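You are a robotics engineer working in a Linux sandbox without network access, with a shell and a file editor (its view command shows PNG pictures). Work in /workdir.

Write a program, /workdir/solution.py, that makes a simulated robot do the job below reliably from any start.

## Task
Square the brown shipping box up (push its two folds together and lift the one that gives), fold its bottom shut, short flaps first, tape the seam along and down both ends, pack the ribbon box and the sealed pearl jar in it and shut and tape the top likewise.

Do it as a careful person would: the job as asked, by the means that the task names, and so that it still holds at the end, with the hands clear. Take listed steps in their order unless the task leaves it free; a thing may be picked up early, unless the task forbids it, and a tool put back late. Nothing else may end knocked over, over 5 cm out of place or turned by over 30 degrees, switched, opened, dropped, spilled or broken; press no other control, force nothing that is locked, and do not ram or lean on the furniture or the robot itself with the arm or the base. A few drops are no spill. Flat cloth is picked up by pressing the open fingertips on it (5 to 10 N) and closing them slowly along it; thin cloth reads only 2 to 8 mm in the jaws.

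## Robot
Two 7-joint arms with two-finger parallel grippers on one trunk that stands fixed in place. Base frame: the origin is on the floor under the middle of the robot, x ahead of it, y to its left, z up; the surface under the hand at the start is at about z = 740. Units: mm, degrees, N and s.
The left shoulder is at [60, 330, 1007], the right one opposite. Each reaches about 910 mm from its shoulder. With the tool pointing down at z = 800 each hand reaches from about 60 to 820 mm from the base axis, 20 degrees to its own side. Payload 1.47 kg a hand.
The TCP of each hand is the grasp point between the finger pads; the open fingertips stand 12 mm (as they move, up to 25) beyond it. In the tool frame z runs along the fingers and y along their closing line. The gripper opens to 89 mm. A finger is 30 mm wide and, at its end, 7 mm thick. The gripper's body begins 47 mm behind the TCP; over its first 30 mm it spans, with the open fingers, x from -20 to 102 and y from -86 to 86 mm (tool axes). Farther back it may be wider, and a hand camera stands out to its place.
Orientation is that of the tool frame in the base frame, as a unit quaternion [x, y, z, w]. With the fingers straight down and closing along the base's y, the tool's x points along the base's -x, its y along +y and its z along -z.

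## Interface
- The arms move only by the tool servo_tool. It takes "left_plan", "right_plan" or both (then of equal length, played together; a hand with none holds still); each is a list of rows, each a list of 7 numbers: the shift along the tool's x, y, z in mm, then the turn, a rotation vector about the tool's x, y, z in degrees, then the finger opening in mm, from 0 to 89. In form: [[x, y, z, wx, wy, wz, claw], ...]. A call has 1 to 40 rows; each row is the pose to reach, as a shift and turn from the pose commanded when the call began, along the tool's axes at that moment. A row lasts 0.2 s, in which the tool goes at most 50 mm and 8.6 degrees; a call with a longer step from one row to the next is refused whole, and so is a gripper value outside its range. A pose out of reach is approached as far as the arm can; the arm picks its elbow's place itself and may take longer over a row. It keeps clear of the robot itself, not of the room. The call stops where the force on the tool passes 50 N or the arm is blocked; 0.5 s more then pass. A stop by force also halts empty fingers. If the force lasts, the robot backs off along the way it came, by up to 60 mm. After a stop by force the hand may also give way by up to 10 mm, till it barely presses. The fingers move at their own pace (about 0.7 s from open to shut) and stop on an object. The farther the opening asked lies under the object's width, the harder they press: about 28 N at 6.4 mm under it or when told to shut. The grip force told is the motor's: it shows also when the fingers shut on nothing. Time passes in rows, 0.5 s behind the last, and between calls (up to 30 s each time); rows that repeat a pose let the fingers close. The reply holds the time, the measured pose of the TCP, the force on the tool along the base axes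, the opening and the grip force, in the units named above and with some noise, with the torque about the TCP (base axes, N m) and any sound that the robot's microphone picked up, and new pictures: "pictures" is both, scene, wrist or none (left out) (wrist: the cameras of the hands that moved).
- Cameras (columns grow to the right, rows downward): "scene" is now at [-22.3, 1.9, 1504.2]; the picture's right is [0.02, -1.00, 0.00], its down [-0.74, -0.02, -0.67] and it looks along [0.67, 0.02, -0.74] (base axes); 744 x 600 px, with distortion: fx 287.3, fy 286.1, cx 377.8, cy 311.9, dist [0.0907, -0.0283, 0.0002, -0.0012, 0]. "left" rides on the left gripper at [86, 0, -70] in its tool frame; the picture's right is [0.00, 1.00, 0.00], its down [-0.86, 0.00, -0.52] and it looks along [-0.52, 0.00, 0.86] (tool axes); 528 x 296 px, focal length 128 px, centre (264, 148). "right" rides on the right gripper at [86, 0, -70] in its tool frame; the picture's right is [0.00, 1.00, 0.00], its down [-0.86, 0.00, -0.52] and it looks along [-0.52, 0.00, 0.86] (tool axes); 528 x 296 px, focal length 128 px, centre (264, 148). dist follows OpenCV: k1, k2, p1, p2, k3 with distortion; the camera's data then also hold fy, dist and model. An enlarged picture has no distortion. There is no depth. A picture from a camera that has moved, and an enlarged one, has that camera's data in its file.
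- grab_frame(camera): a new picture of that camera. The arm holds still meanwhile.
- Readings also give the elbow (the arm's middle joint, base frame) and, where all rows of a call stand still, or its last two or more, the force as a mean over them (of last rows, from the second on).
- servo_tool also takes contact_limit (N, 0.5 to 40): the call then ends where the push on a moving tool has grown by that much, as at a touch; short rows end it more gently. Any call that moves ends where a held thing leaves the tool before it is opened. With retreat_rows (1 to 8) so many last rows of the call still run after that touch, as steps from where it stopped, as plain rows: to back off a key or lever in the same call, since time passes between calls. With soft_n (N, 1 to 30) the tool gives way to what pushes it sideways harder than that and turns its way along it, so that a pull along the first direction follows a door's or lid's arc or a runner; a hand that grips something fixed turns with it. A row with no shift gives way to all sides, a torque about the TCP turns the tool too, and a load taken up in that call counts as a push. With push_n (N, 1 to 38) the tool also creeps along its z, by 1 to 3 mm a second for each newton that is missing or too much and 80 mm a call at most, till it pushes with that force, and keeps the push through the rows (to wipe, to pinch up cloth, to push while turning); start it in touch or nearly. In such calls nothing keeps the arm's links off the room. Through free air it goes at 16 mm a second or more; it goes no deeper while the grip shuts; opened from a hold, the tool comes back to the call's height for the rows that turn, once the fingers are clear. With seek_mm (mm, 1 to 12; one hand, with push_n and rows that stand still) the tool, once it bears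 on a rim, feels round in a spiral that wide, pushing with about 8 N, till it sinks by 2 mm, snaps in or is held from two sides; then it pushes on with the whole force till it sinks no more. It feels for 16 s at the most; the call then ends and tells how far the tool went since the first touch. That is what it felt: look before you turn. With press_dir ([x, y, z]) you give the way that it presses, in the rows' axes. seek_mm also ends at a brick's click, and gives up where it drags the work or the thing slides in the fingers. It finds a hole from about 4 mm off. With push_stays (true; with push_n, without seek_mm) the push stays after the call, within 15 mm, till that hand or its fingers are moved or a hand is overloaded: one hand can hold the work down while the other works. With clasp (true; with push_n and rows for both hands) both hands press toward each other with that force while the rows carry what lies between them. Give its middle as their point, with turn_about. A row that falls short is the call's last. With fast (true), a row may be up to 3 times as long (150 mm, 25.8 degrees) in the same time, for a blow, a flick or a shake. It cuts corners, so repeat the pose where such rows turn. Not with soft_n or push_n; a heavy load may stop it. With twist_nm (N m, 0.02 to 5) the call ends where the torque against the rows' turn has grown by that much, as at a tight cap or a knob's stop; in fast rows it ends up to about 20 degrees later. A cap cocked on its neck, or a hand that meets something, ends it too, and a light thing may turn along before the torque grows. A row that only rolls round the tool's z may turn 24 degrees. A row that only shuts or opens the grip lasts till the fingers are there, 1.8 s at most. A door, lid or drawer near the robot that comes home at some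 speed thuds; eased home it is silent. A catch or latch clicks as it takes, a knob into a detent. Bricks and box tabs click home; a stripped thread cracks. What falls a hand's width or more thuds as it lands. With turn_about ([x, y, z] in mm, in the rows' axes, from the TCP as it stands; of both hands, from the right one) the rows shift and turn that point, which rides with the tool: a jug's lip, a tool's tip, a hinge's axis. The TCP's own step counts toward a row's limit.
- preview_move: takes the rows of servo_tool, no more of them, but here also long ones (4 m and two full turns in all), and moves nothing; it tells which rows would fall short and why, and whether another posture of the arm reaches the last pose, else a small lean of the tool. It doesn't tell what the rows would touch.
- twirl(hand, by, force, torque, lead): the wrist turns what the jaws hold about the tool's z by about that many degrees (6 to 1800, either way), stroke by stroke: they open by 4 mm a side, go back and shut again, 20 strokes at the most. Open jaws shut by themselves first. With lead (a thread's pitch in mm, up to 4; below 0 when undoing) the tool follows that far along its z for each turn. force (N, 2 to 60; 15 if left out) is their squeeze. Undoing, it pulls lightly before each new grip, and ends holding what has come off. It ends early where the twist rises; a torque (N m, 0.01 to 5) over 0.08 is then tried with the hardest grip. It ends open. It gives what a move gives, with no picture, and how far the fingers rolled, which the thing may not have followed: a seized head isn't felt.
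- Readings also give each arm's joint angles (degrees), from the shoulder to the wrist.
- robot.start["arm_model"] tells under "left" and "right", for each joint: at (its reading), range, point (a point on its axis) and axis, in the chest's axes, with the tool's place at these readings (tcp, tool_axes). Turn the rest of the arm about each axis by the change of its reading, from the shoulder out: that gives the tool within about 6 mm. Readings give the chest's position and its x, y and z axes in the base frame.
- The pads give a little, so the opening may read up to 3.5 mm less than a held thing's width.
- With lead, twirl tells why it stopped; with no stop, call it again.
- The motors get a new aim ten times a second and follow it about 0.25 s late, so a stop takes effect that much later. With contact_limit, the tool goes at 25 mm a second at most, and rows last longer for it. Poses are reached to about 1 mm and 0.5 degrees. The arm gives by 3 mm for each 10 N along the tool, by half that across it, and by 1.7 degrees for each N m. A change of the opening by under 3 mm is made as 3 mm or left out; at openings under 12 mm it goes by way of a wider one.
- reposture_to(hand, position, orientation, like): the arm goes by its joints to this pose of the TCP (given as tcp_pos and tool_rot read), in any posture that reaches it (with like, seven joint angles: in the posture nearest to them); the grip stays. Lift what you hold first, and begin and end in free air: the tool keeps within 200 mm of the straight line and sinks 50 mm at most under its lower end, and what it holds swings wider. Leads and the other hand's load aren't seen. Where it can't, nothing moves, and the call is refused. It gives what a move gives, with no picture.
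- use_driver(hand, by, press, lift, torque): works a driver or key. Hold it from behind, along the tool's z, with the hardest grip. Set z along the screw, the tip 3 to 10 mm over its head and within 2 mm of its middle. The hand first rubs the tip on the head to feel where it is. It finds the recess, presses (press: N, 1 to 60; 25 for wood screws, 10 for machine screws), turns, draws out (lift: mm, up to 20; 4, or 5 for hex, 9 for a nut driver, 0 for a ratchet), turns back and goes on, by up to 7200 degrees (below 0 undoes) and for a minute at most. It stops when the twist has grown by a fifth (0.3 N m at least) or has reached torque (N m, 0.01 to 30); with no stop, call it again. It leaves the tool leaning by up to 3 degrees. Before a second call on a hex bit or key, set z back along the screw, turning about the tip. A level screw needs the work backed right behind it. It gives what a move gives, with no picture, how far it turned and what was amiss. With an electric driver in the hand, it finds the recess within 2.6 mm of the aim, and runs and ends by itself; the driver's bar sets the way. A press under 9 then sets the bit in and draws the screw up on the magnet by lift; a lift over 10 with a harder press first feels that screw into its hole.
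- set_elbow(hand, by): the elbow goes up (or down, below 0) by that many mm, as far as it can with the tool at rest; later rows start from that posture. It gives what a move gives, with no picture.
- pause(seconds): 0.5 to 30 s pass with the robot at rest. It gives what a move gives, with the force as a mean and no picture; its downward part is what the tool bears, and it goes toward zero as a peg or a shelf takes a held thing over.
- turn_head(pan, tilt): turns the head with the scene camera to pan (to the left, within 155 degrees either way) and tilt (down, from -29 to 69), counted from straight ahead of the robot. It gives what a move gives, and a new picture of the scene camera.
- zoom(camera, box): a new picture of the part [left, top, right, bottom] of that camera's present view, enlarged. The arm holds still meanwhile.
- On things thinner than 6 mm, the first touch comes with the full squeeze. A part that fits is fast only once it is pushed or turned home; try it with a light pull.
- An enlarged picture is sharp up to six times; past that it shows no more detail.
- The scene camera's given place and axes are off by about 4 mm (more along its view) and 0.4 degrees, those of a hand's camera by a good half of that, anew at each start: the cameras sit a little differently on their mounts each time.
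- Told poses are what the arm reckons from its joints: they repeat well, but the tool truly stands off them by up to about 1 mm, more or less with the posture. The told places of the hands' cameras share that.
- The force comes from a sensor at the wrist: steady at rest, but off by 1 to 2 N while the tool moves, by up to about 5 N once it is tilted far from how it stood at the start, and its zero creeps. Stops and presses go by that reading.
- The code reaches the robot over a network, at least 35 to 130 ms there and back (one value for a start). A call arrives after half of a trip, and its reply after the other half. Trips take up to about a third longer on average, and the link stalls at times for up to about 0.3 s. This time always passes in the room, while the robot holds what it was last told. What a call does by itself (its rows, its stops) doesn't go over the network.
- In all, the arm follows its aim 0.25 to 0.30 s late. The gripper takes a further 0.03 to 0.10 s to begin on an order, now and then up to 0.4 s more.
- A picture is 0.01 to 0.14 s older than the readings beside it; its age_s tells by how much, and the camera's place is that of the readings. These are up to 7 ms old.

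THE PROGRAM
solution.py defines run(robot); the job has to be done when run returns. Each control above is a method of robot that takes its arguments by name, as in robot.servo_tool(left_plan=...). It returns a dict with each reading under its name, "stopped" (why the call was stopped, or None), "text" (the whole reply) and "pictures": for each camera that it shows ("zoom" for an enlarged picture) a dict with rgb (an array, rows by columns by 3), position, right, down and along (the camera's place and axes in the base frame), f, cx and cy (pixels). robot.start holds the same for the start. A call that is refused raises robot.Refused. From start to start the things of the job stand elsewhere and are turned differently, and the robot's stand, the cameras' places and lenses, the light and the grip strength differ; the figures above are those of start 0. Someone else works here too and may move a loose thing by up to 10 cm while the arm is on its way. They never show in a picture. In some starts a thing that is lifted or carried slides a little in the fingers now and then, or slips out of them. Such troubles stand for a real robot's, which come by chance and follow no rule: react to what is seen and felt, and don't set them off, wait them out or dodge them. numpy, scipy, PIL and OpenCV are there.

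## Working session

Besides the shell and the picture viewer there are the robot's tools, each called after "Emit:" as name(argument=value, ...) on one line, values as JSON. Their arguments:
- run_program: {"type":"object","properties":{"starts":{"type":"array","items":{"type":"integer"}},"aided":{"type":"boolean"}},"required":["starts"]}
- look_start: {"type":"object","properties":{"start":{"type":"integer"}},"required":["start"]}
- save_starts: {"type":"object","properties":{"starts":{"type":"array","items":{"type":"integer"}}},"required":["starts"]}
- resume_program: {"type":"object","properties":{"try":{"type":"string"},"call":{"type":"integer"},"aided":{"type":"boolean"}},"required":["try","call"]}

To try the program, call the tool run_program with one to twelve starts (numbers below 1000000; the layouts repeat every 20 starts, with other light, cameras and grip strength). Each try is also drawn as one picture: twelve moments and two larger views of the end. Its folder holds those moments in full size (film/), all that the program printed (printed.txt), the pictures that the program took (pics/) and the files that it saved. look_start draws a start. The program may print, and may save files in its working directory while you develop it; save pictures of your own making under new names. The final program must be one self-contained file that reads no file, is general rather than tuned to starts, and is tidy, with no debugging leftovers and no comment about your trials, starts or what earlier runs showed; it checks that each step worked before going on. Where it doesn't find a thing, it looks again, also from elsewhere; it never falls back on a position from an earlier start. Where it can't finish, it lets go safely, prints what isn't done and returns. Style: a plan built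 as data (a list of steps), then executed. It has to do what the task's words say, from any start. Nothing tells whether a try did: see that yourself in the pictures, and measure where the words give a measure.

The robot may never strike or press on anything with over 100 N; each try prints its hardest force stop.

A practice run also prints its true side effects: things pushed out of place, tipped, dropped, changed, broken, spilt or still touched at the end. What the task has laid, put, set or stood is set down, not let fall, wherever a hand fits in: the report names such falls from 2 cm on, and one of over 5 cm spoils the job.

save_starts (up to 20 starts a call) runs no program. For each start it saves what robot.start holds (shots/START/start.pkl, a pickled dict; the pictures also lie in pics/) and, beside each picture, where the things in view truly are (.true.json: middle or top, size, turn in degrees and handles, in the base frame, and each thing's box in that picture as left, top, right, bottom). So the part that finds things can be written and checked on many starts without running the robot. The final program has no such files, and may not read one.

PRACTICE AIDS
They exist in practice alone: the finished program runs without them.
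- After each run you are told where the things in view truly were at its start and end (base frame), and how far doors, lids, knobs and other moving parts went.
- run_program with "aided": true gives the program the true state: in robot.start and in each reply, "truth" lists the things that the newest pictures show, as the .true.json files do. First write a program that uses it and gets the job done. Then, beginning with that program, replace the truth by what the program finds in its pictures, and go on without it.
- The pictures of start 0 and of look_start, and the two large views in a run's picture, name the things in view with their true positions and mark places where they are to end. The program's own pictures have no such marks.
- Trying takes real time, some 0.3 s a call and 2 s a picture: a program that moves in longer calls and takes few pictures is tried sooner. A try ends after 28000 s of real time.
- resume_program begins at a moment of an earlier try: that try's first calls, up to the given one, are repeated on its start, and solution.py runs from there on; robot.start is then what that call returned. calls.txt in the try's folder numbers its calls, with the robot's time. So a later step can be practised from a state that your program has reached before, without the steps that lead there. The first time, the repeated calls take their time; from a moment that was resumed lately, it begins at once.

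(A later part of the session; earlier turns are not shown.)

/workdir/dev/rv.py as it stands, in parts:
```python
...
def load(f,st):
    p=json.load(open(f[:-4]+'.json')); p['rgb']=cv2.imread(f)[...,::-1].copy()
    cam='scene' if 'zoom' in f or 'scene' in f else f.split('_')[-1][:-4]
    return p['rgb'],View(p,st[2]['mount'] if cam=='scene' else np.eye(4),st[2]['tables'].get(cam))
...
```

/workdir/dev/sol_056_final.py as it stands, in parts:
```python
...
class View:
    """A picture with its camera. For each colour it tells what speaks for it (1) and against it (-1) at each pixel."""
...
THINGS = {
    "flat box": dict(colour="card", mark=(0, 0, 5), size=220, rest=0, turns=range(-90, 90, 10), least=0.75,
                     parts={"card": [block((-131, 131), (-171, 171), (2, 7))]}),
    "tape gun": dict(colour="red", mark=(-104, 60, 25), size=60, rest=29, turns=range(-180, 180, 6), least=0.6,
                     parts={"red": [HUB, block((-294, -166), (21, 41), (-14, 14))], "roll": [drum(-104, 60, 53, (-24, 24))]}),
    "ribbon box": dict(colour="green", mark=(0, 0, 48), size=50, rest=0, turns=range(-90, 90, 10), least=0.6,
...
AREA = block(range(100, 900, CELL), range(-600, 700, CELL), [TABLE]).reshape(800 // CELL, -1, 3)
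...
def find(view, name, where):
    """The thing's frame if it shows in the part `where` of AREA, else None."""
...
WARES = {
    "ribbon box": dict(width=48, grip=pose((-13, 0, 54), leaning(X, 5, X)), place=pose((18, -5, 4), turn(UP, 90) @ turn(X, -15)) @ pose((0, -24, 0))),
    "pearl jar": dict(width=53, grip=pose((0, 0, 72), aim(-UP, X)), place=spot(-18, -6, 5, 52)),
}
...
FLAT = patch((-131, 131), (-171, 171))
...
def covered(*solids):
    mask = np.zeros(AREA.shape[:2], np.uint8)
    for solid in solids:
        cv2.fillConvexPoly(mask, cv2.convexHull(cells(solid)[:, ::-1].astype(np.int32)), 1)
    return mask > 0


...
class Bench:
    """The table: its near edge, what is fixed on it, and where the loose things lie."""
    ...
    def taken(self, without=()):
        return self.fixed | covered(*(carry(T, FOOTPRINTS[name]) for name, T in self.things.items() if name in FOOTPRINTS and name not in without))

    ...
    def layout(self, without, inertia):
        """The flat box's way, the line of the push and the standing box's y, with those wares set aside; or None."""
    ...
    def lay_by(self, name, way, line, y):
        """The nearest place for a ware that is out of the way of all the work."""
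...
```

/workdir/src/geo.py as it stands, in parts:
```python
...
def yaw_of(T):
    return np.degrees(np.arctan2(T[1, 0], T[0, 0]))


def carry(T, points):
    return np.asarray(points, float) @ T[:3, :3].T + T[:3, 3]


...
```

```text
truly, at the start (base frame, mm): ribbon box middle [504.0, -194.0, 764.0], turned -106.0 degrees; brown shipping box inside top [461.0, 219.0, 813.0], turned -133.0 degrees; sealed pearl jar middle [407.0, -154.0, 771.0], turned 76.0 degrees; brown shipping box left bottom flap middle [454.0, 266.0, 748.0], turned to 0.0 degrees (shut 90.0, open 0.0); brown shipping box front bottom flap middle [431.0, 247.0, 742.0], turned to 0.0 degrees (shut 90.0, open 0.0); brown shipping box left wall middle [522.0, 204.0, 748.0], turned to 2.0 degrees (shut 90.0, open 0.0); brown shipping box back top flap middle [477.0, 13.0, 751.0], turned to 0.0 degrees (shut 90.0, open 0.0); red tape gun middle [504.0, 416.0, 769.0], turned -15.0 degrees; brown shipping box back bottom flap middle [336.0, 144.0, 751.0], turned to 0.0 degrees (shut 90.0, open 0.0); brown shipping box left top flap middle [590.0, 141.0, 748.0], turned to 0.0 degrees (shut 90.0, open 0.0); brown shipping box right wall middle [386.0, 56.0, 744.0], turned to 2.0 degrees (shut 90.0, open 0.0); brown shipping box back wall middle [407.0, 79.0, 751.0], turned to 178.0 degrees (shut 90.0, open 0.0); brown shipping box front top flap middle [572.0, 116.0, 742.0], turned to 0.0 degrees (shut 90.0, open 0.0); brown shipping box right bottom flap middle [318.0, 119.0, 744.0], turned to -0.0 degrees (shut 90.0, open 0.0); yarn peg middle [445.0, -465.0, 789.0], turned 90.0 degrees; yarn peg middle [495.0, -465.0, 789.0], turned 90.0 degrees
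truly, at the end (base frame, mm): brown shipping box middle [443.0, 145.0, 802.0], turned -1.0 degrees; yarn peg middle [445.0, -465.0, 789.0], turned 90.0 degrees; yarn peg middle [495.0, -465.0, 789.0], turned 90.0 degrees; red tape gun middle [504.0, 409.0, 769.0], turned -17.0 degrees; yarn peg middle [545.0, -465.0, 789.0], turned 90.0 degrees; brown shipping box front top flap middle [442.0, 109.0, 863.0], turned to 90.3 degrees (shut 90.0, open 0.0); swift spindle middle [465.0, -517.0, 790.0], turned 90.0 degrees; yarn peg middle [595.0, -465.0, 789.0], turned 90.0 degrees; brown shipping box left top flap middle [378.0, 76.0, 859.0], turned to 90.4 degrees (shut 90.0, open 0.0); bearing ring middle [525.0, -517.0, 768.0], turned 90.0 degrees; peg block middle [520.0, -492.0, 752.0], turned -90.0 degrees; brown shipping box right top flap middle [511.0, 70.0, 859.0], turned to 90.2 degrees (shut 90.0, open 0.0)
truly, parts that move: brown shipping box left bottom flap turns from 90 (shut) to 0 (open) degrees: 0 at the start, 0 to 168.2 on the way, 89.7 at the end; brown shipping box front bottom flap turns from 90 (shut) to 0 (open) degrees: 0 at the start, 0 to 90.5 on the way, 90 at the end; brown shipping box left wall turns from 90 (shut) to 0 (open) degrees: 2 at the start, 2 to 135 on the way, 87.2 at the end; brown shipping box back top flap turns from 90 (shut) to 0 (open) degrees: 0 at the start, -111.1 to 90.4 on the way, 90.3 at the end; brown shipping box back bottom flap turns from 90 (shut) to 0 (open) degrees: 0 at the start, 0 to 90.5 on the way, 90 at the end; brown shipping box left top flap turns from 90 (shut) to 0 (open) degrees: 0 at the start, 0 to 165.8 on the way, 90.4 at the end; brown shipping box right wall turns from 90 (shut) to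 0 (open) degrees: 2 at the start, 2 to 88.6 on the way, 87.2 at the end; brown shipping box back wall turns from 90 (shut) to 0 (open) degrees: 178 at the start, 45 to 178 on the way, 92.8 at the end
The box is packed and taped.

start 104: the program ran to its end; ended at 799 s after 450 calls; force stops 0; side effects: none; picture: runs/056_start104/film.png
truly, at the start (base frame, mm): ribbon box middle [634.0, -91.0, 764.0], turned 3.0 degrees; brown shipping box inside top [475.0, 205.0, 813.0], turned -90.0 degrees; sealed pearl jar middle [418.0, -177.0, 771.0], turned -137.0 degrees; brown shipping box left bottom flap middle [437.0, 235.0, 748.0], turned to 0.0 degrees (shut 90.0, open 0.0); brown shipping box front bottom flap middle [434.0, 205.0, 742.0], turned to 0.0 degrees (shut 90.0, open 0.0); brown shipping box back bottom flap middle [434.0, 65.0, 751.0], turned to 0.0 degrees (shut 90.0, open 0.0); brown shipping box left wall middle [530.0, 235.0, 748.0], turned to 2.0 degrees (shut 90.0, open 0.0); brown shipping box back wall middle [530.0, 65.0, 751.0], turned to 178.0 degrees (shut 90.0, open 0.0); yarn peg middle [495.0, -415.0, 789.0], turned 90.0 degrees; yarn peg middle [545.0, -415.0, 789.0], turned 90.0 degrees; yarn peg middle [595.0, -415.0, 789.0], turned 90.0 degrees; brown shipping box back top flap middle [626.0, 65.0, 751.0], turned to 0.0 degrees (shut 90.0, open 0.0); red tape gun middle [544.0, 452.0, 769.0], turned -10.0 degrees; brown shipping box left top flap middle [622.0, 235.0, 748.0], turned to 0.0 degrees (shut 90.0, open 0.0); swift spindle middle [515.0, -467.0, 790.0], turned 90.0 degrees; yarn peg middle [645.0, -415.0, 789.0], turned 90.0 degrees
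truly, at the end (base frame, mm): brown shipping box middle [444.0, 176.0, 802.0], turned -1.0 degrees; yarn peg middle [495.0, -415.0, 789.0], turned 90.0 degrees; brown shipping box front top flap middle [443.0, 141.0, 863.0], turned to 90.3 degrees (shut 90.0, open 0.0); yarn peg middle [545.0, -415.0, 789.0], turned 90.0 degrees; swift spindle middle [515.0, -467.0, 790.0], turned 90.0 degrees; brown shipping box left top flap middle [379.0, 107.0, 859.0], turned to 90.3 degrees (shut 90.0, open 0.0); yarn peg middle [595.0, -415.0, 789.0], turned 90.0 degrees; red tape gun middle [546.0, 448.0, 769.0], turned -12.0 degrees; brown shipping box right top flap middle [511.0, 101.0, 859.0], turned to 91.0 degrees (shut 90.0, open 0.0); brown shipping box back top flap middle [448.0, 68.0, 863.0], turned to 90.4 degrees (shut 90.0, open 0.0); bearing ring middle [575.0, -467.0, 768.0], turned 90.0 degrees; yarn peg middle [645.0, -415.0, 789.0], turned 90.0 degrees; peg block middle [570.0, -442.0, 752.0], turned -90.0 degrees; brown shipping box left wall middle [343.0, 107.0, 802.0], turned to 87.2 degrees (shut 90.0, open 0.0)
truly, parts that move: brown shipping box left bottom flap turns from 90 (shut) to 0 (open) degrees: 0 at the start, 0 to 166.5 on the way, 89.7 at the end; brown shipping box front bottom flap turns from 90 (shut) to 0 (open) degrees: 0 at the start, 0 to 90.3 on the way, 90 at the end; brown shipping box back bottom flap turns from 90 (shut) to 0 (open) degrees: 0 at the start, 0 to 90.4 on the way, 90 at the end; brown shipping box left wall turns from 90 (shut) to 0 (open) degrees: 2 at the start, 2 to 135 on the way, 87.2 at the end; brown shipping box back wall turns from 90 (shut) to 0 (open) degrees: 178 at the start, 45 to 178 on the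 way, 92.8 at the end; brown shipping box back top flap turns from 90 (shut) to 0 (open) degrees: 0 at the start, -107 to 90.4 on the way, 90.4 at the end; brown shipping box left top flap turns from 90 (shut) to 0 (open) degrees: 0 at the start, 0 to 164.7 on the way, 90.3 at the end; brown shipping box front top flap turns from 90 (shut) to 0 (open) degrees: 0 at the start, -110.1 to 90.4 on the way, 90.3 at the end
The box is packed and taped.

start 105: the program ran to its end; ended at 813 s after 459 calls; force stops 0; side effects: none; picture: runs/056_start105/film.png
truly, at the start (base frame, mm): ribbon box middle [616.0, -207.0, 764.0], turned -133.0 degrees; brown shipping box inside top [491.0, 203.0, 813.0], turned -101.0 degrees; sealed pearl jar middle [455.0, -149.0, 771.0], turned 49.0 degrees; swift spindle middle [465.0, -467.0, 790.0], turned 90.0 degrees; yarn peg middle [445.0, -415.0, 789.0], turned 90.0 degrees; yarn peg middle [495.0, -415.0, 789.0], turned 90.0 degrees; upper foot middle [500.0, -565.0, 753.0], turned -2.0 degrees; bearing ring middle [525.0, -467.0, 768.0], turned 90.0 degrees; brown shipping box left bottom flap middle [460.0, 240.0, 748.0], turned to 0.0 degrees (shut 90.0, open 0.0); yarn peg middle [545.0, -415.0, 789.0], turned 90.0 degrees; brown shipping box front bottom flap middle [450.0, 212.0, 742.0], turned to 0.0 degrees (shut 90.0, open 0.0); peg block middle [520.0, -442.0, 752.0], turned -90.0 degrees; bearing ring middle [585.0, -467.0, 768.0], turned 90.0 degrees; yarn peg middle [595.0, -415.0, 789.0], turned 90.0 degrees; brown shipping box left wall middle [551.0, 222.0, 748.0], turned to 2.0 degrees (shut 90.0, open 0.0); lower foot middle [500.0, -755.0, 753.0], turned -90.0 degrees
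truly, at the end (base frame, mm): brown shipping box middle [442.0, 148.0, 802.0], turned -2.0 degrees; yarn peg middle [445.0, -415.0, 789.0], turned 90.0 degrees; yarn peg middle [495.0, -415.0, 789.0], turned 90.0 degrees; swift spindle middle [465.0, -467.0, 790.0], turned 90.0 degrees; yarn peg middle [545.0, -415.0, 789.0], turned 90.0 degrees; red tape gun middle [516.0, 413.0, 769.0], turned -10.0 degrees; brown shipping box front top flap middle [440.0, 113.0, 863.0], turned to 90.4 degrees (shut 90.0, open 0.0); yarn peg middle [595.0, -415.0, 789.0], turned 90.0 degrees; bearing ring middle [525.0, -467.0, 768.0], turned 90.0 degrees; peg block middle [520.0, -442.0, 752.0], turned -90.0 degrees; brown shipping box left top flap middle [376.0, 80.0, 858.0], turned to 91.1 degrees (shut 90.0, open 0.0); bearing ring middle [585.0, -467.0, 768.0], turned 90.0 degrees; brown shipping box right top flap middle [509.0, 73.0, 859.0], turned to 90.5 degrees (shut 90.0, open 0.0)
truly, parts that move: brown shipping box left bottom flap turns from 90 (shut) to 0 (open) degrees: 0 at the start, 0 to 168.7 on the way, 89.7 at the end; brown shipping box front bottom flap turns from 90 (shut) to 0 (open) degrees: 0 at the start, 0 to 90.6 on the way, 90 at the end; brown shipping box left wall turns from 90 (shut) to 0 (open) degrees: 2 at the start, 2 to 135 on the way, 87.2 at the end; brown shipping box back bottom flap turns from 90 (shut) to 0 (open) degrees: 0 at the start, 0 to 90.6 on the way, 90 at the end; brown shipping box left top flap turns from 90 (shut) to 0 (open) degrees: 0 at the start, 0 to 165.2 on the way, 91.1 at the end; brown shipping box right bottom flap turns from 90 (shut) to 0 (open) degrees: -0 at the start, -0 to 165.1 on the way, 89.7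 at the end; brown shipping box right wall turns from 90 (shut) to 0 (open) degrees: 2 at the start, 2 to 135 on the way, 87.2 at the end; brown shipping box back wall turns from 90 (shut) to 0 (open) degrees: 178 at the start, 45 to 178 on the way, 92.8 at the end
The box is packed and taped.

start 106: the program ran to its end; ended at 809 s after 445 calls; force stops 0; side effects: none; picture: runs/056_start106/film.png
truly, at the start (base frame, mm): ribbon box middle [508.0, -362.0, 764.0], turned -164.0 degrees; brown shipping box inside top [445.0, -21.0, 813.0], turned -85.0 degrees; sealed pearl jar middle [306.0, -368.0, 771.0], turned 107.0 degrees; brown shipping box left wall middle [497.0, 14.0, 748.0], turned to 2.0 degrees (shut 90.0, open 0.0); brown shipping box left bottom flap middle [405.0, 5.0, 748.0], turned to 0.0 degrees (shut 90.0, open 0.0); brown shipping box front bottom flap middle [403.0, -25.0, 742.0], turned to 0.0 degrees (shut 90.0, open 0.0); brown shipping box left top flap middle [589.0, 22.0, 748.0], turned to 0.0 degrees (shut 90.0, open 0.0); brown shipping box back bottom flap middle [416.0, -164.0, 751.0], turned to 0.0 degrees (shut 90.0, open 0.0); brown shipping box front top flap middle [595.0, -7.0, 742.0], turned to 0.0 degrees (shut 90.0, open 0.0); brown shipping box back wall middle [512.0, -155.0, 751.0], turned to 178.0 degrees (shut 90.0, open 0.0); yarn peg middle [395.0, -565.0, 789.0], turned 90.0 degrees; yarn peg middle [445.0, -565.0, 789.0], turned 90.0 degrees; red tape gun middle [540.0, 333.0, 769.0], turned -15.0 degrees; yarn peg middle [495.0, -565.0, 789.0], turned 90.0 degrees; yarn peg middle [545.0, -565.0, 789.0], turned 90.0 degrees; brown shipping box back top flap middle [608.0,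 -147.0, 751.0], turned to 0.0 degrees (shut 90.0, open 0.0)
truly, at the end (base frame, mm): brown shipping box middle [444.0, 139.0, 802.0], turned -2.0 degrees; brown shipping box front top flap middle [443.0, 103.0, 863.0], turned to 90.3 degrees (shut 90.0, open 0.0); yarn peg middle [395.0, -565.0, 789.0], turned 90.0 degrees; red tape gun middle [541.0, 327.0, 769.0], turned -18.0 degrees; yarn peg middle [445.0, -565.0, 789.0], turned 90.0 degrees; yarn peg middle [495.0, -565.0, 789.0], turned 90.0 degrees; brown shipping box left top flap middle [379.0, 71.0, 859.0], turned to 90.1 degrees (shut 90.0, open 0.0); yarn peg middle [545.0, -565.0, 789.0], turned 90.0 degrees
truly, parts that move: brown shipping box left wall turns from 90 (shut) to 0 (open) degrees: 2 at the start, 2 to 135 on the way, 87.2 at the end; brown shipping box left bottom flap turns from 90 (shut) to 0 (open) degrees: 0 at the start, 0 to 168.1 on the way, 89.7 at the end; brown shipping box front bottom flap turns from 90 (shut) to 0 (open) degrees: 0 at the start, 0 to 90.4 on the way, 90 at the end; brown shipping box left top flap turns from 90 (shut) to 0 (open) degrees: 0 at the start, 0 to 165.4 on the way, 90.1 at the end; brown shipping box back bottom flap turns from 90 (shut) to 0 (open) degrees: 0 at the start, 0 to 90.4 on the way, 90 at the end; brown shipping box front top flap turns from 90 (shut) to 0 (open) degrees: 0 at the start, -110.9 to 90.4 on the way, 90.3 at the end; brown shipping box back wall turns from 90 (shut) to 0 (open) degrees: 178 at the start, 45 to 178 on the way, 92.8 at the end; brown shipping box back top flap turns from 90 (shut) to 0 (open) degrees: 0 at the start, -106.2 to 90.4 on the way, 90.3 at the end
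The box is packed and taped.

start 107: the program ran to its end; ended at 876 s after 474 calls; force stops 0; side effects: none; picture: runs/056_start107/film.png
truly, at the start (base frame, mm): brown shipping box middle [378.0, 149.0, 742.0], turned -12.0 degrees; ribbon box middle [707.0, -98.0, 764.0], turned 5.0 degrees; brown shipping box inside top [366.0, 95.0, 813.0], turned -12.0 degrees; sealed pearl jar middle [415.0, -107.0, 771.0], turned 12.0 degrees; brown shipping box back top flap middle [535.0, 214.0, 751.0], turned to 0.0 degrees (shut 90.0, open 0.0); red tape gun middle [486.0, 459.0, 769.0], turned -16.0 degrees; leaflet middle [795.0, 215.0, 873.0], turned -88.0 degrees; swift spindle middle [415.0, -467.0, 790.0], turned 90.0 degrees; yarn peg middle [395.0, -415.0, 789.0], turned 90.0 degrees; upper foot middle [450.0, -565.0, 753.0], turned -2.0 degrees; yarn peg middle [445.0, -415.0, 789.0], turned 90.0 degrees; bearing ring middle [475.0, -467.0, 768.0], turned 90.0 degrees; brown shipping box front top flap middle [398.0, 243.0, 742.0], turned to 0.0 degrees (shut 90.0, open 0.0); brown shipping box back wall middle [515.0, 119.0, 751.0], turned to 178.0 degrees (shut 90.0, open 0.0); yarn peg middle [495.0, -415.0, 789.0], turned 90.0 degrees; brown shipping box left top flap middle [368.0, 245.0, 748.0], turned to 0.0 degrees (shut 90.0, open 0.0)
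truly, at the end (base frame, mm): brown shipping box middle [443.0, 193.0, 802.0], turned -2.0 degrees; yarn peg middle [395.0, -415.0, 789.0], turned 90.0 degrees; yarn peg middle [445.0, -415.0, 789.0], turned 90.0 degrees; brown shipping box front top flap middle [442.0, 158.0, 863.0], turned to 90.3 degrees (shut 90.0, open 0.0); yarn peg middle [495.0, -415.0, 789.0], turned 90.0 degrees; swift spindle middle [415.0, -467.0, 790.0], turned 90.0 degrees; brown shipping box left top flap middle [378.0, 126.0, 859.0], turned to 90.4 degrees (shut 90.0, open 0.0); yarn peg middle [545.0, -415.0, 789.0], turned 90.0 degrees; red tape gun middle [486.0, 454.0, 769.0], turned -16.0 degrees; bearing ring middle [475.0, -467.0, 768.0], turned 90.0 degrees; peg block middle [470.0, -443.0, 752.0], turned -90.0 degrees; brown shipping box right top flap middle [510.0, 117.0, 858.0], turned to 91.5 degrees (shut 90.0, open 0.0); brown shipping box back top flap middle [446.0, 85.0, 863.0], turned to 90.4 degrees (shut 90.0, open 0.0); bearing ring middle [535.0, -467.0, 768.0], turned 90.0 degrees; brown shipping box left wall middle [342.0, 126.0, 802.0], turned to 87.2 degrees (shut 90.0, open 0.0); upper foot middle [450.0, -565.0, 753.0], turned -2.0 degrees
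truly, parts that move: brown shipping box back top flap turns from 90 (shut) to 0 (open) degrees: 0 at the start, -108.1 to 90.4 on the way, 90.4 at the end; brown shipping box front top flap turns from 90 (shut) to 0 (open) degrees: 0 at the start, -108.4 to 90.4 on the way, 90.3 at the end; brown shipping box back wall turns from 90 (shut) to 0 (open) degrees: 178 at the start, 45 to 178 on the way, 92.8 at the end; brown shipping box left top flap turns from 90 (shut) to 0 (open) degrees: 0 at the start, 0 to 163.9 on the way, 90.4 at the end; brown shipping box left wall turns from 90 (shut) to 0 (open) degrees: 2 at the start, 2 to 135 on the way, 87.2 at the end; brown shipping box back bottom flap turns from 90 (shut) to 0 (open) degrees: 0 at the start, 0 to 90.6 on the way, 90 at the end; brown shipping box left bottom flap turns from 90 (shut) to 0 (open) degrees: 0 at the start, 0 to 168.9 on the way, 89.7 at the end; brown shipping box right bottom flap turns from 90 (shut) to 0 (open) degrees: -0 at the start, -0.1 to 164.1 on the way, 89.7 at the end
The box is packed and taped.

start 108: the program ran to its end; ended at 888 s after 501 calls; force stops 0; side effects: none; picture: runs/056_start108/film.png
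truly, at the start (base frame, mm): ribbon box middle [572.0, -239.0, 764.0], turned 72.0 degrees; brown shipping box inside top [475.0, 205.0, 813.0], turned -90.0 degrees; sealed pearl jar middle [591.0, -140.0, 771.0], turned 15.0 degrees; brown shipping box back bottom flap middle [434.0, 65.0, 751.0], turned to 0.0 degrees (shut 90.0, open 0.0); brown shipping box left bottom flap middle [438.0, 235.0, 748.0], turned to 0.0 degrees (shut 90.0, open 0.0); brown shipping box back wall middle [530.0, 65.0, 751.0], turned to 178.0 degrees (shut 90.0, open 0.0); brown shipping box front bottom flap middle [434.0, 205.0, 742.0], turned to 0.0 degrees (shut 90.0, open 0.0); brown shipping box left wall middle [530.0, 235.0, 748.0], turned to 2.0 degrees (shut 90.0, open 0.0); brown shipping box back top flap middle [626.0, 65.0, 751.0], turned to 0.0 degrees (shut 90.0, open 0.0); yarn peg middle [495.0, -415.0, 789.0], turned 90.0 degrees; brown shipping box left top flap middle [622.0, 235.0, 748.0], turned to 0.0 degrees (shut 90.0, open 0.0); yarn peg middle [545.0, -415.0, 789.0], turned 90.0 degrees; brown shipping box front top flap middle [626.0, 205.0, 742.0], turned to 0.0 degrees (shut 90.0, open 0.0); yarn peg middle [595.0, -415.0, 789.0], turned 90.0 degrees; red tape gun middle [544.0, 452.0, 769.0], turned -10.0 degrees; yarn peg middle [645.0, -415.0, 789.0], turned 90.0 degrees
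truly, at the end (base frame, mm): brown shipping box middle [443.0, 155.0, 802.0], turned -2.0 degrees; yarn peg middle [495.0, -415.0, 789.0], turned 90.0 degrees; yarn peg middle [545.0, -415.0, 789.0], turned 90.0 degrees; brown shipping box front top flap middle [442.0, 120.0, 863.0], turned to 90.3 degrees (shut 90.0, open 0.0); swift spindle middle [515.0, -467.0, 790.0], turned 90.0 degrees; red tape gun middle [523.0, 444.0, 769.0], turned -11.0 degrees; yarn peg middle [595.0, -415.0, 789.0], turned 90.0 degrees; brown shipping box left top flap middle [377.0, 88.0, 859.0], turned to 91.0 degrees (shut 90.0, open 0.0); bearing ring middle [575.0, -467.0, 768.0], turned 90.0 degrees; yarn peg middle [645.0, -415.0, 789.0], turned 90.0 degrees; peg block middle [570.0, -443.0, 752.0], turned -90.0 degrees; brown shipping box right top flap middle [510.0, 79.0, 859.0], turned to 90.3 degrees (shut 90.0, open 0.0); brown shipping box back top flap middle [445.0, 47.0, 863.0], turned to 90.3 degrees (shut 90.0, open 0.0)
truly, parts that move: brown shipping box back bottom flap turns from 90 (shut) to 0 (open) degrees: 0 at the start, 0 to 90.6 on the way, 90 at the end; brown shipping box left bottom flap turns from 90 (shut) to 0 (open) degrees: 0 at the start, 0 to 167.9 on the way, 89.7 at the end; brown shipping box back wall turns from 90 (shut) to 0 (open) degrees: 178 at the start, 45 to 178 on the way, 92.8 at the end; brown shipping box front bottom flap turns from 90 (shut) to 0 (open) degrees: 0 at the start, 0 to 90.6 on the way, 90 at the end; brown shipping box left wall turns from 90 (shut) to 0 (open) degrees: 2 at the start, 2 to 135 on the way, 87.2 at the end; brown shipping box back top flap turns from 90 (shut) to 0 (open) degrees: 0 at the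 start, -107.2 to 90.4 on the way, 90.3 at the end; brown shipping box left top flap turns from 90 (shut) to 0 (open) degrees: 0 at the start, 0 to 166.7 on the way, 91 at the end; brown shipping box front top flap turns from 90 (shut) to 0 (open) degrees: 0 at the start, -109.3 to 90.4 on the way, 90.3 at the end
tape the top: the gun has slid in the fingers
The box is packed and taped.

start 109: the program ran to its end; ended at 952 s after 517 calls; force stops 0; side effects: none; picture: runs/056_start109/film.png
truly, at the start (base frame, mm): ribbon box middle [594.0, -194.0, 764.0], turned -73.0 degrees; brown shipping box inside top [436.0, 177.0, 813.0], turned -119.0 degrees; sealed pearl jar middle [391.0, -136.0, 771.0], turned -81.0 degrees; upper foot middle [500.0, -615.0, 753.0], turned -2.0 degrees; swift spindle middle [465.0, -517.0, 790.0], turned 90.0 degrees; bearing ring middle [525.0, -517.0, 768.0], turned 90.0 degrees; yarn peg middle [495.0, -465.0, 789.0], turned 90.0 degrees; yarn peg middle [445.0, -465.0, 789.0], turned 90.0 degrees; yarn peg middle [545.0, -465.0, 789.0], turned 90.0 degrees; bearing ring middle [585.0, -517.0, 768.0], turned 90.0 degrees; peg block middle [520.0, -493.0, 752.0], turned -90.0 degrees; yarn peg middle [595.0, -465.0, 789.0], turned 90.0 degrees; lower foot middle [500.0, -805.0, 753.0], turned -90.0 degrees; brown shipping box left bottom flap middle [418.0, 222.0, 748.0], turned to 0.0 degrees (shut 90.0, open 0.0); brown shipping box front bottom flap middle [400.0, 197.0, 742.0], turned to 0.0 degrees (shut 90.0, open 0.0); brown shipping box left wall middle [498.0, 177.0, 748.0], turned to 2.0 degrees (shut 90.0, open 0.0)
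truly, at the end (base frame, mm): brown shipping box middle [446.0, 169.0, 802.0], turned -2.0 degrees; yarn peg middle [445.0, -465.0, 789.0], turned 90.0 degrees; yarn peg middle [495.0, -465.0, 789.0], turned 90.0 degrees; brown shipping box front top flap middle [445.0, 134.0, 863.0], turned to 90.3 degrees (shut 90.0, open 0.0); yarn peg middle [545.0, -465.0, 789.0], turned 90.0 degrees; brown shipping box left top flap middle [381.0, 101.0, 859.0], turned to 90.1 degrees (shut 90.0, open 0.0); swift spindle middle [465.0, -517.0, 790.0], turned 90.0 degrees; red tape gun middle [545.0, 371.0, 769.0], turned -7.0 degrees; yarn peg middle [595.0, -465.0, 789.0], turned 90.0 degrees; brown shipping box right top flap middle [513.0, 93.0, 859.0], turned to 90.1 degrees (shut 90.0, open 0.0); bearing ring middle [525.0, -517.0, 768.0], turned 90.0 degrees; peg block middle [520.0, -493.0, 752.0], turned -90.0 degrees; brown shipping box back top flap middle [449.0, 61.0, 863.0], turned to 90.3 degrees (shut 90.0, open 0.0); brown shipping box left wall middle [345.0, 101.0, 802.0], turned to 87.2 degrees (shut 90.0, open 0.0)
truly, parts that move: brown shipping box left bottom flap turns from 90 (shut) to 0 (open) degrees: 0 at the start, 0 to 167.6 on the way, 89.7 at the end; brown shipping box front bottom flap turns from 90 (shut) to 0 (open) degrees: 0 at the start, 0 to 90.3 on the way, 90 at the end; brown shipping box left wall turns from 90 (shut) to 0 (open) degrees: 2 at the start, 2 to 135 on the way, 87.2 at the end; brown shipping box right top flap turns from 90 (shut) to 0 (open) degrees: -0 at the start, -0 to 90.2 on the way, 90.1 at the end; brown shipping box back top flap turns from 90 (shut) to 0 (open) degrees: 0 at the start, -108.8 to 90.4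 on the way, 90.3 at the end; brown shipping box right wall turns from 90 (shut) to 0 (open) degrees: 2 at the start, 2 to 90.3 on the way, 87.2 at the end; brown shipping box back bottom flap turns from 90 (shut) to 0 (open) degrees: 0 at the start, 0 to 90.4 on the way, 90 at the end; brown shipping box back wall turns from 90 (shut) to 0 (open) degrees: 178 at the start, 45 to 178 on the way, 92.8 at the end
The box is packed and taped.

start 111: the program ran to its end; ended at 840 s after 469 calls; force stops 0; side effects: none; picture: runs/056_start111/film.png
truly, at the start (base frame, mm): ribbon box middle [557.0, -145.0, 764.0], turned 115.0 degrees; brown shipping box inside top [473.0, 194.0, 813.0], turned -127.0 degrees; sealed pearl jar middle [410.0, -176.0, 771.0], turned -151.0 degrees; brown shipping box left bottom flap middle [461.0, 241.0, 748.0], turned to 0.0 degrees (shut 90.0, open 0.0); brown shipping box front bottom flap middle [440.0, 219.0, 742.0], turned to 0.0 degrees (shut 90.0, open 0.0); brown shipping box back bottom flap middle [355.0, 107.0, 751.0], turned to 0.0 degrees (shut 90.0, open 0.0); brown shipping box left wall middle [535.0, 185.0, 748.0], turned to 2.0 degrees (shut 90.0, open 0.0); red tape gun middle [465.0, 435.0, 769.0], turned -12.0 degrees; brown shipping box back wall middle [432.0, 49.0, 751.0], turned to 178.0 degrees (shut 90.0, open 0.0); brown shipping box back top flap middle [509.0, -9.0, 751.0], turned to 0.0 degrees (shut 90.0, open 0.0); brown shipping box left top flap middle [609.0, 129.0, 748.0], turned to 0.0 degrees (shut 90.0, open 0.0); brown shipping box front top flap middle [593.0, 103.0, 742.0], turned to 0.0 degrees (shut 90.0, open 0.0); yarn peg middle [395.0, -415.0, 789.0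], turned 90.0 degrees; yarn peg middle [445.0, -415.0, 789.0], turned 90.0 degrees; yarn peg middle [495.0, -415.0, 789.0], turned 90.0 degrees; yarn peg middle [545.0, -415.0, 789.0], turned 90.0 degrees
truly, at the end (base frame, mm): brown shipping box middle [441.0, 179.0, 802.0], turned 0.0 degrees; yarn peg middle [395.0, -415.0, 789.0], turned 90.0 degrees; yarn peg middle [445.0, -415.0, 789.0], turned 90.0 degrees; yarn peg middle [495.0, -415.0, 789.0], turned 90.0 degrees; swift spindle middle [415.0, -467.0, 790.0], turned 90.0 degrees; brown shipping box front top flap middle [441.0, 144.0, 863.0], turned to 90.3 degrees (shut 90.0, open 0.0); red tape gun middle [468.0, 433.0, 769.0], turned -13.0 degrees; yarn peg middle [545.0, -415.0, 789.0], turned 90.0 degrees; brown shipping box left top flap middle [378.0, 109.0, 859.0], turned to 90.3 degrees (shut 90.0, open 0.0); bearing ring middle [475.0, -467.0, 768.0], turned 90.0 degrees; peg block middle [470.0, -442.0, 752.0], turned -90.0 degrees; bearing ring middle [535.0, -467.0, 768.0], turned 90.0 degrees; brown shipping box right top flap middle [510.0, 106.0, 859.0], turned to 90.2 degrees (shut 90.0, open 0.0); brown shipping box back top flap middle [447.0, 71.0, 863.0], turned to 90.3 degrees (shut 90.0, open 0.0); brown shipping box left wall middle [342.0, 108.0, 802.0], turned to 87.2 degrees (shut 90.0, open 0.0); upper foot middle [450.0, -565.0, 753.0], turned -2.0 degrees
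truly, parts that move: brown shipping box left bottom flap turns from 90 (shut) to 0 (open) degrees: 0 at the start, 0 to 168 on the way, 89.7 at the end; brown shipping box front bottom flap turns from 90 (shut) to 0 (open) degrees: 0 at the start, 0 to 90.4 on the way, 90 at the end; brown shipping box back bottom flap turns from 90 (shut) to 0 (open) degrees: 0 at the start, 0 to 90.4 on the way, 90 at the end; brown shipping box left wall turns from 90 (shut) to 0 (open) degrees: 2 at the start, 2 to 135 on the way, 87.2 at the end; brown shipping box back wall turns from 90 (shut) to 0 (open) degrees: 178 at the start, 45 to 178 on the way, 92.8 at the end; brown shipping box back top flap turns from 90 (shut) to 0 (open) degrees: 0 at the start, -106.1 to 90.4 on the way, 90.3 at the end; brown shipping box left top flap turns from 90 (shut) to 0 (open) degrees: 0 at the start, 0 to 165.3 on the way, 90.3 at the end; brown shipping box front top flap turns from 90 (shut) to 0 (open) degrees: 0 at the start, -109.9 to 90.4 on the way, 90.3 at the end
The box is packed and taped.

start 112: the program ran to its end; ended at 866 s after 484 calls; force stops 0; side effects: none; picture: runs/056_start112/film.png
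truly, at the start (base frame, mm): ribbon box middle [578.0, -273.0, 764.0], turned 82.0 degrees; brown shipping box inside top [365.0, 108.0, 813.0], turned -103.0 degrees; sealed pearl jar middle [357.0, -218.0, 771.0], turned -153.0 degrees; brown shipping box left bottom flap middle [335.0, 146.0, 748.0], turned to 0.0 degrees (shut 90.0, open 0.0); brown shipping box left wall middle [425.0, 126.0, 748.0], turned to 2.0 degrees (shut 90.0, open 0.0); brown shipping box back top flap middle [482.0, -61.0, 751.0], turned to 0.0 degrees (shut 90.0, open 0.0); brown shipping box front bottom flap middle [324.0, 117.0, 742.0], turned to 0.0 degrees (shut 90.0, open 0.0); brown shipping box back wall middle [388.0, -40.0, 751.0], turned to 178.0 degrees (shut 90.0, open 0.0); brown shipping box left top flap middle [515.0, 105.0, 748.0], turned to 0.0 degrees (shut 90.0, open 0.0); brown shipping box back bottom flap middle [294.0, -19.0, 751.0], turned to 0.0 degrees (shut 90.0, open 0.0); brown shipping box front top flap middle [512.0, 75.0, 742.0], turned to 0.0 degrees (shut 90.0, open 0.0); red tape gun middle [498.0, 286.0, 769.0], turned 0.0 degrees
truly, at the end (base frame, mm): brown shipping box middle [445.0, 140.0, 802.0], turned -2.0 degrees; brown shipping box front top flap middle [444.0, 104.0, 863.0], turned to 90.3 degrees (shut 90.0, open 0.0); red tape gun middle [501.0, 279.0, 769.0], turned -2.0 degrees; yarn peg middle [395.0, -565.0, 789.0], turned 90.0 degrees; yarn peg middle [445.0, -565.0, 789.0], turned 90.0 degrees; brown shipping box left top flap middle [380.0, 72.0, 859.0], turned to 90.3 degrees (shut 90.0, open 0.0); yarn peg middle [495.0, -565.0, 789.0], turned 90.0 degrees; yarn peg middle [545.0, -565.0, 789.0], turned 90.0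 degrees
truly, parts that move: brown shipping box left bottom flap turns from 90 (shut) to 0 (open) degrees: 0 at the start, 0 to 168.5 on the way, 89.7 at the end; brown shipping box left wall turns from 90 (shut) to 0 (open) degrees: 2 at the start, 2 to 135 on the way, 87.2 at the end; brown shipping box back top flap turns from 90 (shut) to 0 (open) degrees: 0 at the start, -106.6 to 90.4 on the way, 90.4 at the end; brown shipping box front bottom flap turns from 90 (shut) to 0 (open) degrees: 0 at the start, 0 to 90.4 on the way, 90 at the end; brown shipping box back wall turns from 90 (shut) to 0 (open) degrees: 178 at the start, 45 to 178 on the way, 92.8 at the end; brown shipping box left top flap turns from 90 (shut) to 0 (open) degrees: 0 at the start, 0 to 165 on the way, 90.3 at the end; brown shipping box back bottom flap turns from 90 (shut) to 0 (open) degrees: 0 at the start, 0 to 90.4 on the way, 90 at the end; brown shipping box front top flap turns from 90 (shut) to 0 (open) degrees: 0 at the start, -110.7 to 90.4 on the way, 90.3 at the end
The box is packed and taped.
```

```bash
cd /workdir; ls runs/056_start102/pics | head -60 | tr '\n' ' '; cat dev/rv.py; ls runs | grep -E "start(2|22|42|62|82)$"
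```

```text
000_left.json 000_left.png 000_right.json 000_right.png 000_scene.json 000_scene.png 005_scene.json 005_scene.png 006_zoom.json 006_zoom.png 011_zoom.json 011_zoom.png 014_zoom.json 014_zoom.png 018_zoom.json 018_zoom.png 019_zoom.json 019_zoom.png 021_right.json 021_right.png 024_right.json 024_right.png 039_zoom.json 039_zoom.png 040_zoom.json 040_zoom.png 043_right.json 043_right.png 045_right.json 045_right.png 051_zoom.json 051_zoom.png 053_zoom.json 053_zoom.png 055_right.json 055_right.png 058_right.json 058_right.png 073_zoom.json 073_zoom.png 074_zoom.json 074_zoom.png 077_right.json 077_right.png 079_right.json 079_right.png 093_zoom.json 093_zoom.png 094_zoom.json 094_zoom.png 096_right.json 096_right.png 099_right.json 099_right.png 112_zoom.json 112_zoom.png 113_zoom.json 113_zoom.png 116_right.json 116_right.png """Load a run's pictures as Views."""
import sys, glob, json, pickle, cv2, numpy as np
sys.path.insert(0,'/workdir/dev')
from obs import src, save, draw, crop
ns=src('geo.py','rig.py','eyes.py','acts.py','bench.py','job.py'); globals().update({k:v for k,v in ns.items() if not k.startswith('__')})
def state(run,k=-1):
    return pickle.load(open(sorted(glob.glob(f'/workdir/runs/{run}/state_*.pkl'))[k],'rb'))[2]
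def pics(run,cam='zoom'): return sorted(glob.glob(f'/workdir/runs/{run}/pics/*_{cam}.png'))
def load(f,st):
    p=json.load(open(f[:-4]+'.json')); p['rgb']=cv2.imread(f)[...,::-1].copy()
    cam='scene' if 'zoom' in f or 'scene' in f else f.split('_')[-1][:-4]
    return p['rgb'],View(p,st[2]['mount'] if cam=='scene' else np.eye(4),st[2]['tables'].get(cam))
def at_call(run,n):
    """Path of the picture taken at call n (or the last before)."""
    L=[l for l in open(f'/workdir/runs/{run}/log.txt') if ' zoom scene' in l or ' grab_frame' in l or ' zoom left' in l or ' zoom right' in l]
    P=[p for p in sorted(glob.glob(f'/workdir/runs/{run}/pics/*.png')) if not p.endswith('_scene.png') and not p.split('/')[-1].startswith('000_')]
    assert len(L)==len(P),(len(L),len(P))
    return [p for l,p in zip(L,P) if int(l.split()[0])<=n][-1]
041_start2
046_start2
047_start2
049_start22
```

View /workdir/runs/056_start102/film.png

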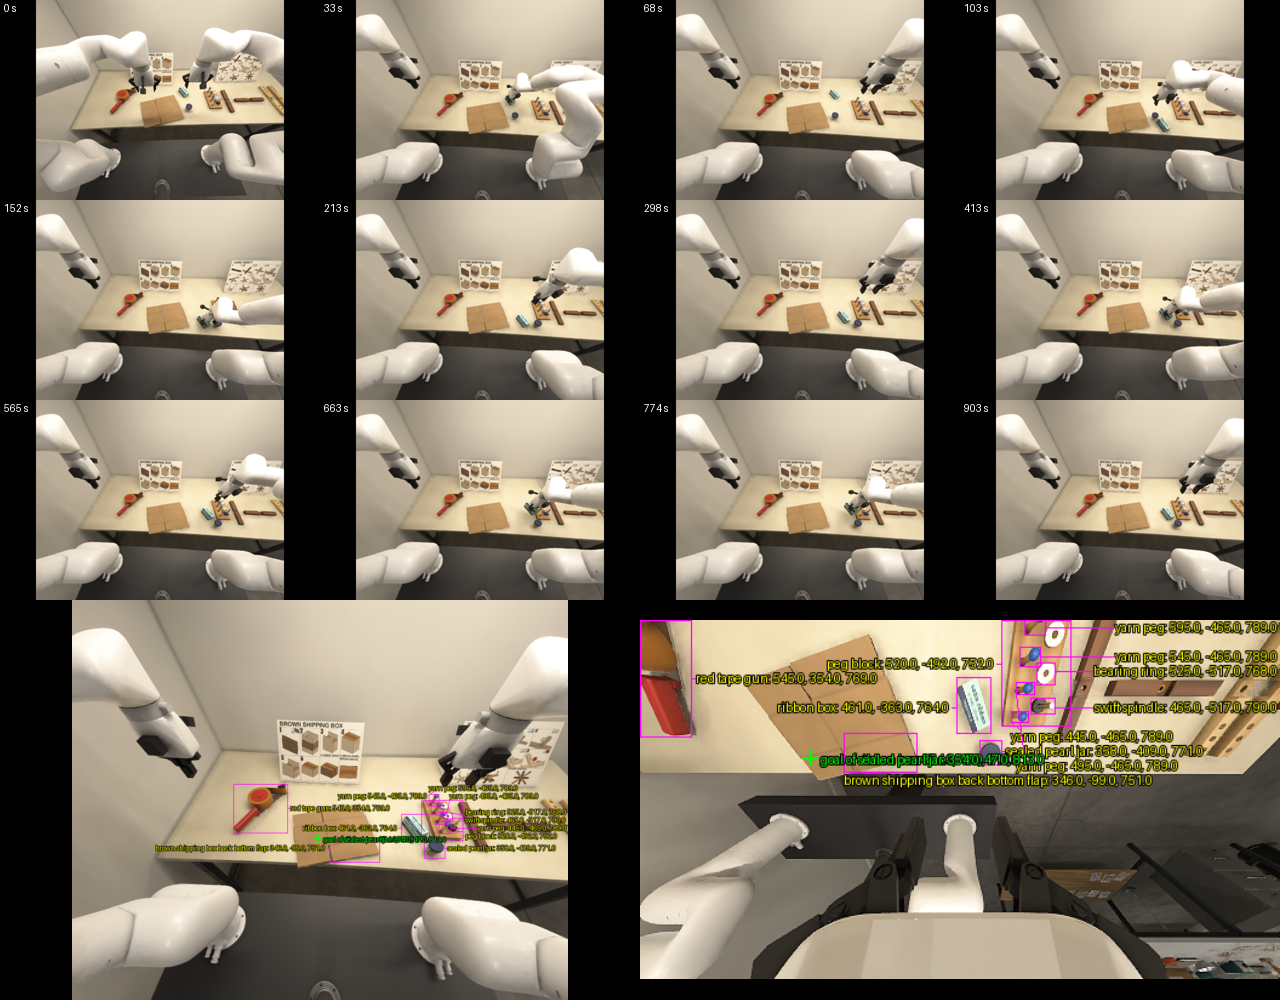

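```bash
cd /workdir; cat > /tmp/p1.py <<'EOF'
from rv import *
import time
run='056_start102'
def view(n,table=None):
    f=f'/workdir/runs/{run}/pics/{n:03d}_zoom'
    p=json.load(open(f+'.json')); p['rgb']=cv2.imread(f+'.png')[...,::-1].copy()
    return View(p,np.eye(4),table)
tab=view(6).table
for n in (18,19,39,51,73,93,112):
    v=view(n,tab)
    th={k:find(v,k,AREA[...,0]>200) for k in THINGS}
    print(n,{k:None if T is None else (np.round(T[:2,3]).tolist(),round(yaw_of(T))) for k,T in th.items()})
    if any(T is None for T in th.values()): continue
    b=Bench(v,th)
    print('   edge',b.edge,'foot',b.foot)
    for aside in ((),('ribbon box',),('pearl jar',),tuple(WARES)):
        r=b.layout(aside,25)
        print('   ',aside,r and ((np.round(r[0][-1][:2,3]).tolist(),round(yaw_of(r[0][-1]))) if r[0] else 'stay',r[1:]), r and aside and b.lay_by(aside[0],*r))
    img=np.zeros(AREA.shape[:2]+(3,),np.uint8)+255; img[b.taken()]=(0,0,255); img[b.fixed]=0; img[covered(carry(th['flat box'],FLAT))]=(120,170,200); img[AREA[...,0]<b.edge]//=2
    cv2.imwrite(f'/workdir/pics/plan102_{n}.png',cv2.resize(img[::-1,::-1],None,fx=3,fy=3,interpolation=0))
EOF
dev/py /tmp/p1.py; grep -h "layout" runs/047_start2/log.txt runs/049_start22/log.txt
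```

```text
18 {'flat box': ([426.0, -11.0], 15), 'tape gun': ([649.0, 239.0], -28), 'ribbon box': ([614.0, -237.0], 24), 'pearl jar': ([421.0, -248.0], 4)}
   edge 285.0 foot 595.0
    () None None
    ('ribbon box',) None None
    ('pearl jar',) None None
    ('ribbon box', 'pearl jar') (([385.0, 120.0], 0), (-40, 80)) [ 625. -240.  740.]
19 {'flat box': ([426.0, -11.0], 15), 'tape gun': ([650.0, 240.0], -27), 'ribbon box': ([614.0, -238.0], 28), 'pearl jar': ([421.0, -248.0], 9)}
   edge 285.0 foot 595.0
    () None None
    ('ribbon box',) None None
    ('pearl jar',) None None
    ('ribbon box', 'pearl jar') (([385.0, 120.0], 0), (-40, 60)) [ 625. -240.  740.]
39 {'flat box': ([426.0, -11.0], 14), 'tape gun': ([649.0, 239.0], -28), 'ribbon box': ([634.0, -236.0], 25), 'pearl jar': ([421.0, -247.0], 3)}
   edge 285.0 foot 595.0
    () None None
    ('ribbon box',) None None
    ('pearl jar',) None None
    ('ribbon box', 'pearl jar') (([385.0, 120.0], 0), (-40, 60)) [ 645. -240.  740.]
51 {'flat box': ([426.0, -11.0], 14), 'tape gun': ([650.0, 240.0], -27), 'ribbon box': ([691.0, -287.0], 27), 'pearl jar': ([421.0, -247.0], 7)}
   edge 285.0 foot 595.0
    () None None
    ('ribbon box',) None None
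    ('pearl jar',) None None
    ('ribbon box', 'pearl jar') (([385.0, 120.0], 0), (-40, 80)) [ 355. -305.  740.]
73 {'flat box': ([426.0, -11.0], 15), 'tape gun': ([649.0, 239.0], -28), 'ribbon box': ([355.0, -305.0], 28), 'pearl jar': ([420.0, -247.0], 6)}
   edge 285.0 foot 595.0
    () None None
    ('ribbon box',) None None
    ('pearl jar',) (([385.0, 90.0], -5), (-40, 60)) [ 360. -410.  740.]
    ('ribbon box', 'pearl jar') (([385.0, 75.0], 0), (0, 60)) [ 365. -350.  740.]
93 {'flat box': ([426.0, -11.0], 14), 'tape gun': ([650.0, 240.0], -27), 'ribbon box': ([355.0, -304.0], 28), 'pearl jar': ([360.0, -407.0], 3)}
   edge 285.0 foot 595.0
    () None None
    ('ribbon box',) None None
    ('pearl jar',) None None
    ('ribbon box', 'pearl jar') (([385.0, 30.0], -15), (0, 60)) [ 390. -320.  740.]
112 {'flat box': ([426.0, -11.0], 15), 'tape gun': ([650.0, 240.0], -27), 'ribbon box': ([383.0, -315.0], 27), 'pearl jar': ([360.0, -407.0], 2)}
   edge 285.0 foot 595.0
    () None None
    ('ribbon box',) None None
    ('pearl jar',) None None
    ('ribbon box', 'pearl jar') (([400.0, 60.0], -15), (-20, 80)) [ 395. -315.  740.]
  12   layout 280.0 725.0 () (([395.0, 45.0], -10), (-20, 60))
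  22   layout 280.0 725.0 () (([395.0, 30.0], -15), (0, 60))
  33   layout 280.0 725.0 () ('stay', (-20, 60))
  12   layout 280.0 730.0 () (([395.0, 30.0], -15), (0, 60))
  22   layout 280.0 730.0 () ('stay', (-40, 60))
```

```bash
cd /workdir; python3 - <<'EOF'
import cv2,numpy as np
a=cv2.imread('runs/056_start102/pics/018_zoom.png'); b=cv2.imread('pics/plan102_18.png')
h=max(a.shape[0],b.shape[0]); pad=lambda i: np.vstack([i,np.zeros((h-i.shape[0],i.shape[1],3),np.uint8)])
cv2.imwrite('pics/plan102_both.png',np.hstack([pad(a),pad(b)])); print(a.shape)
EOF
```

```text
(603, 744, 3)
```

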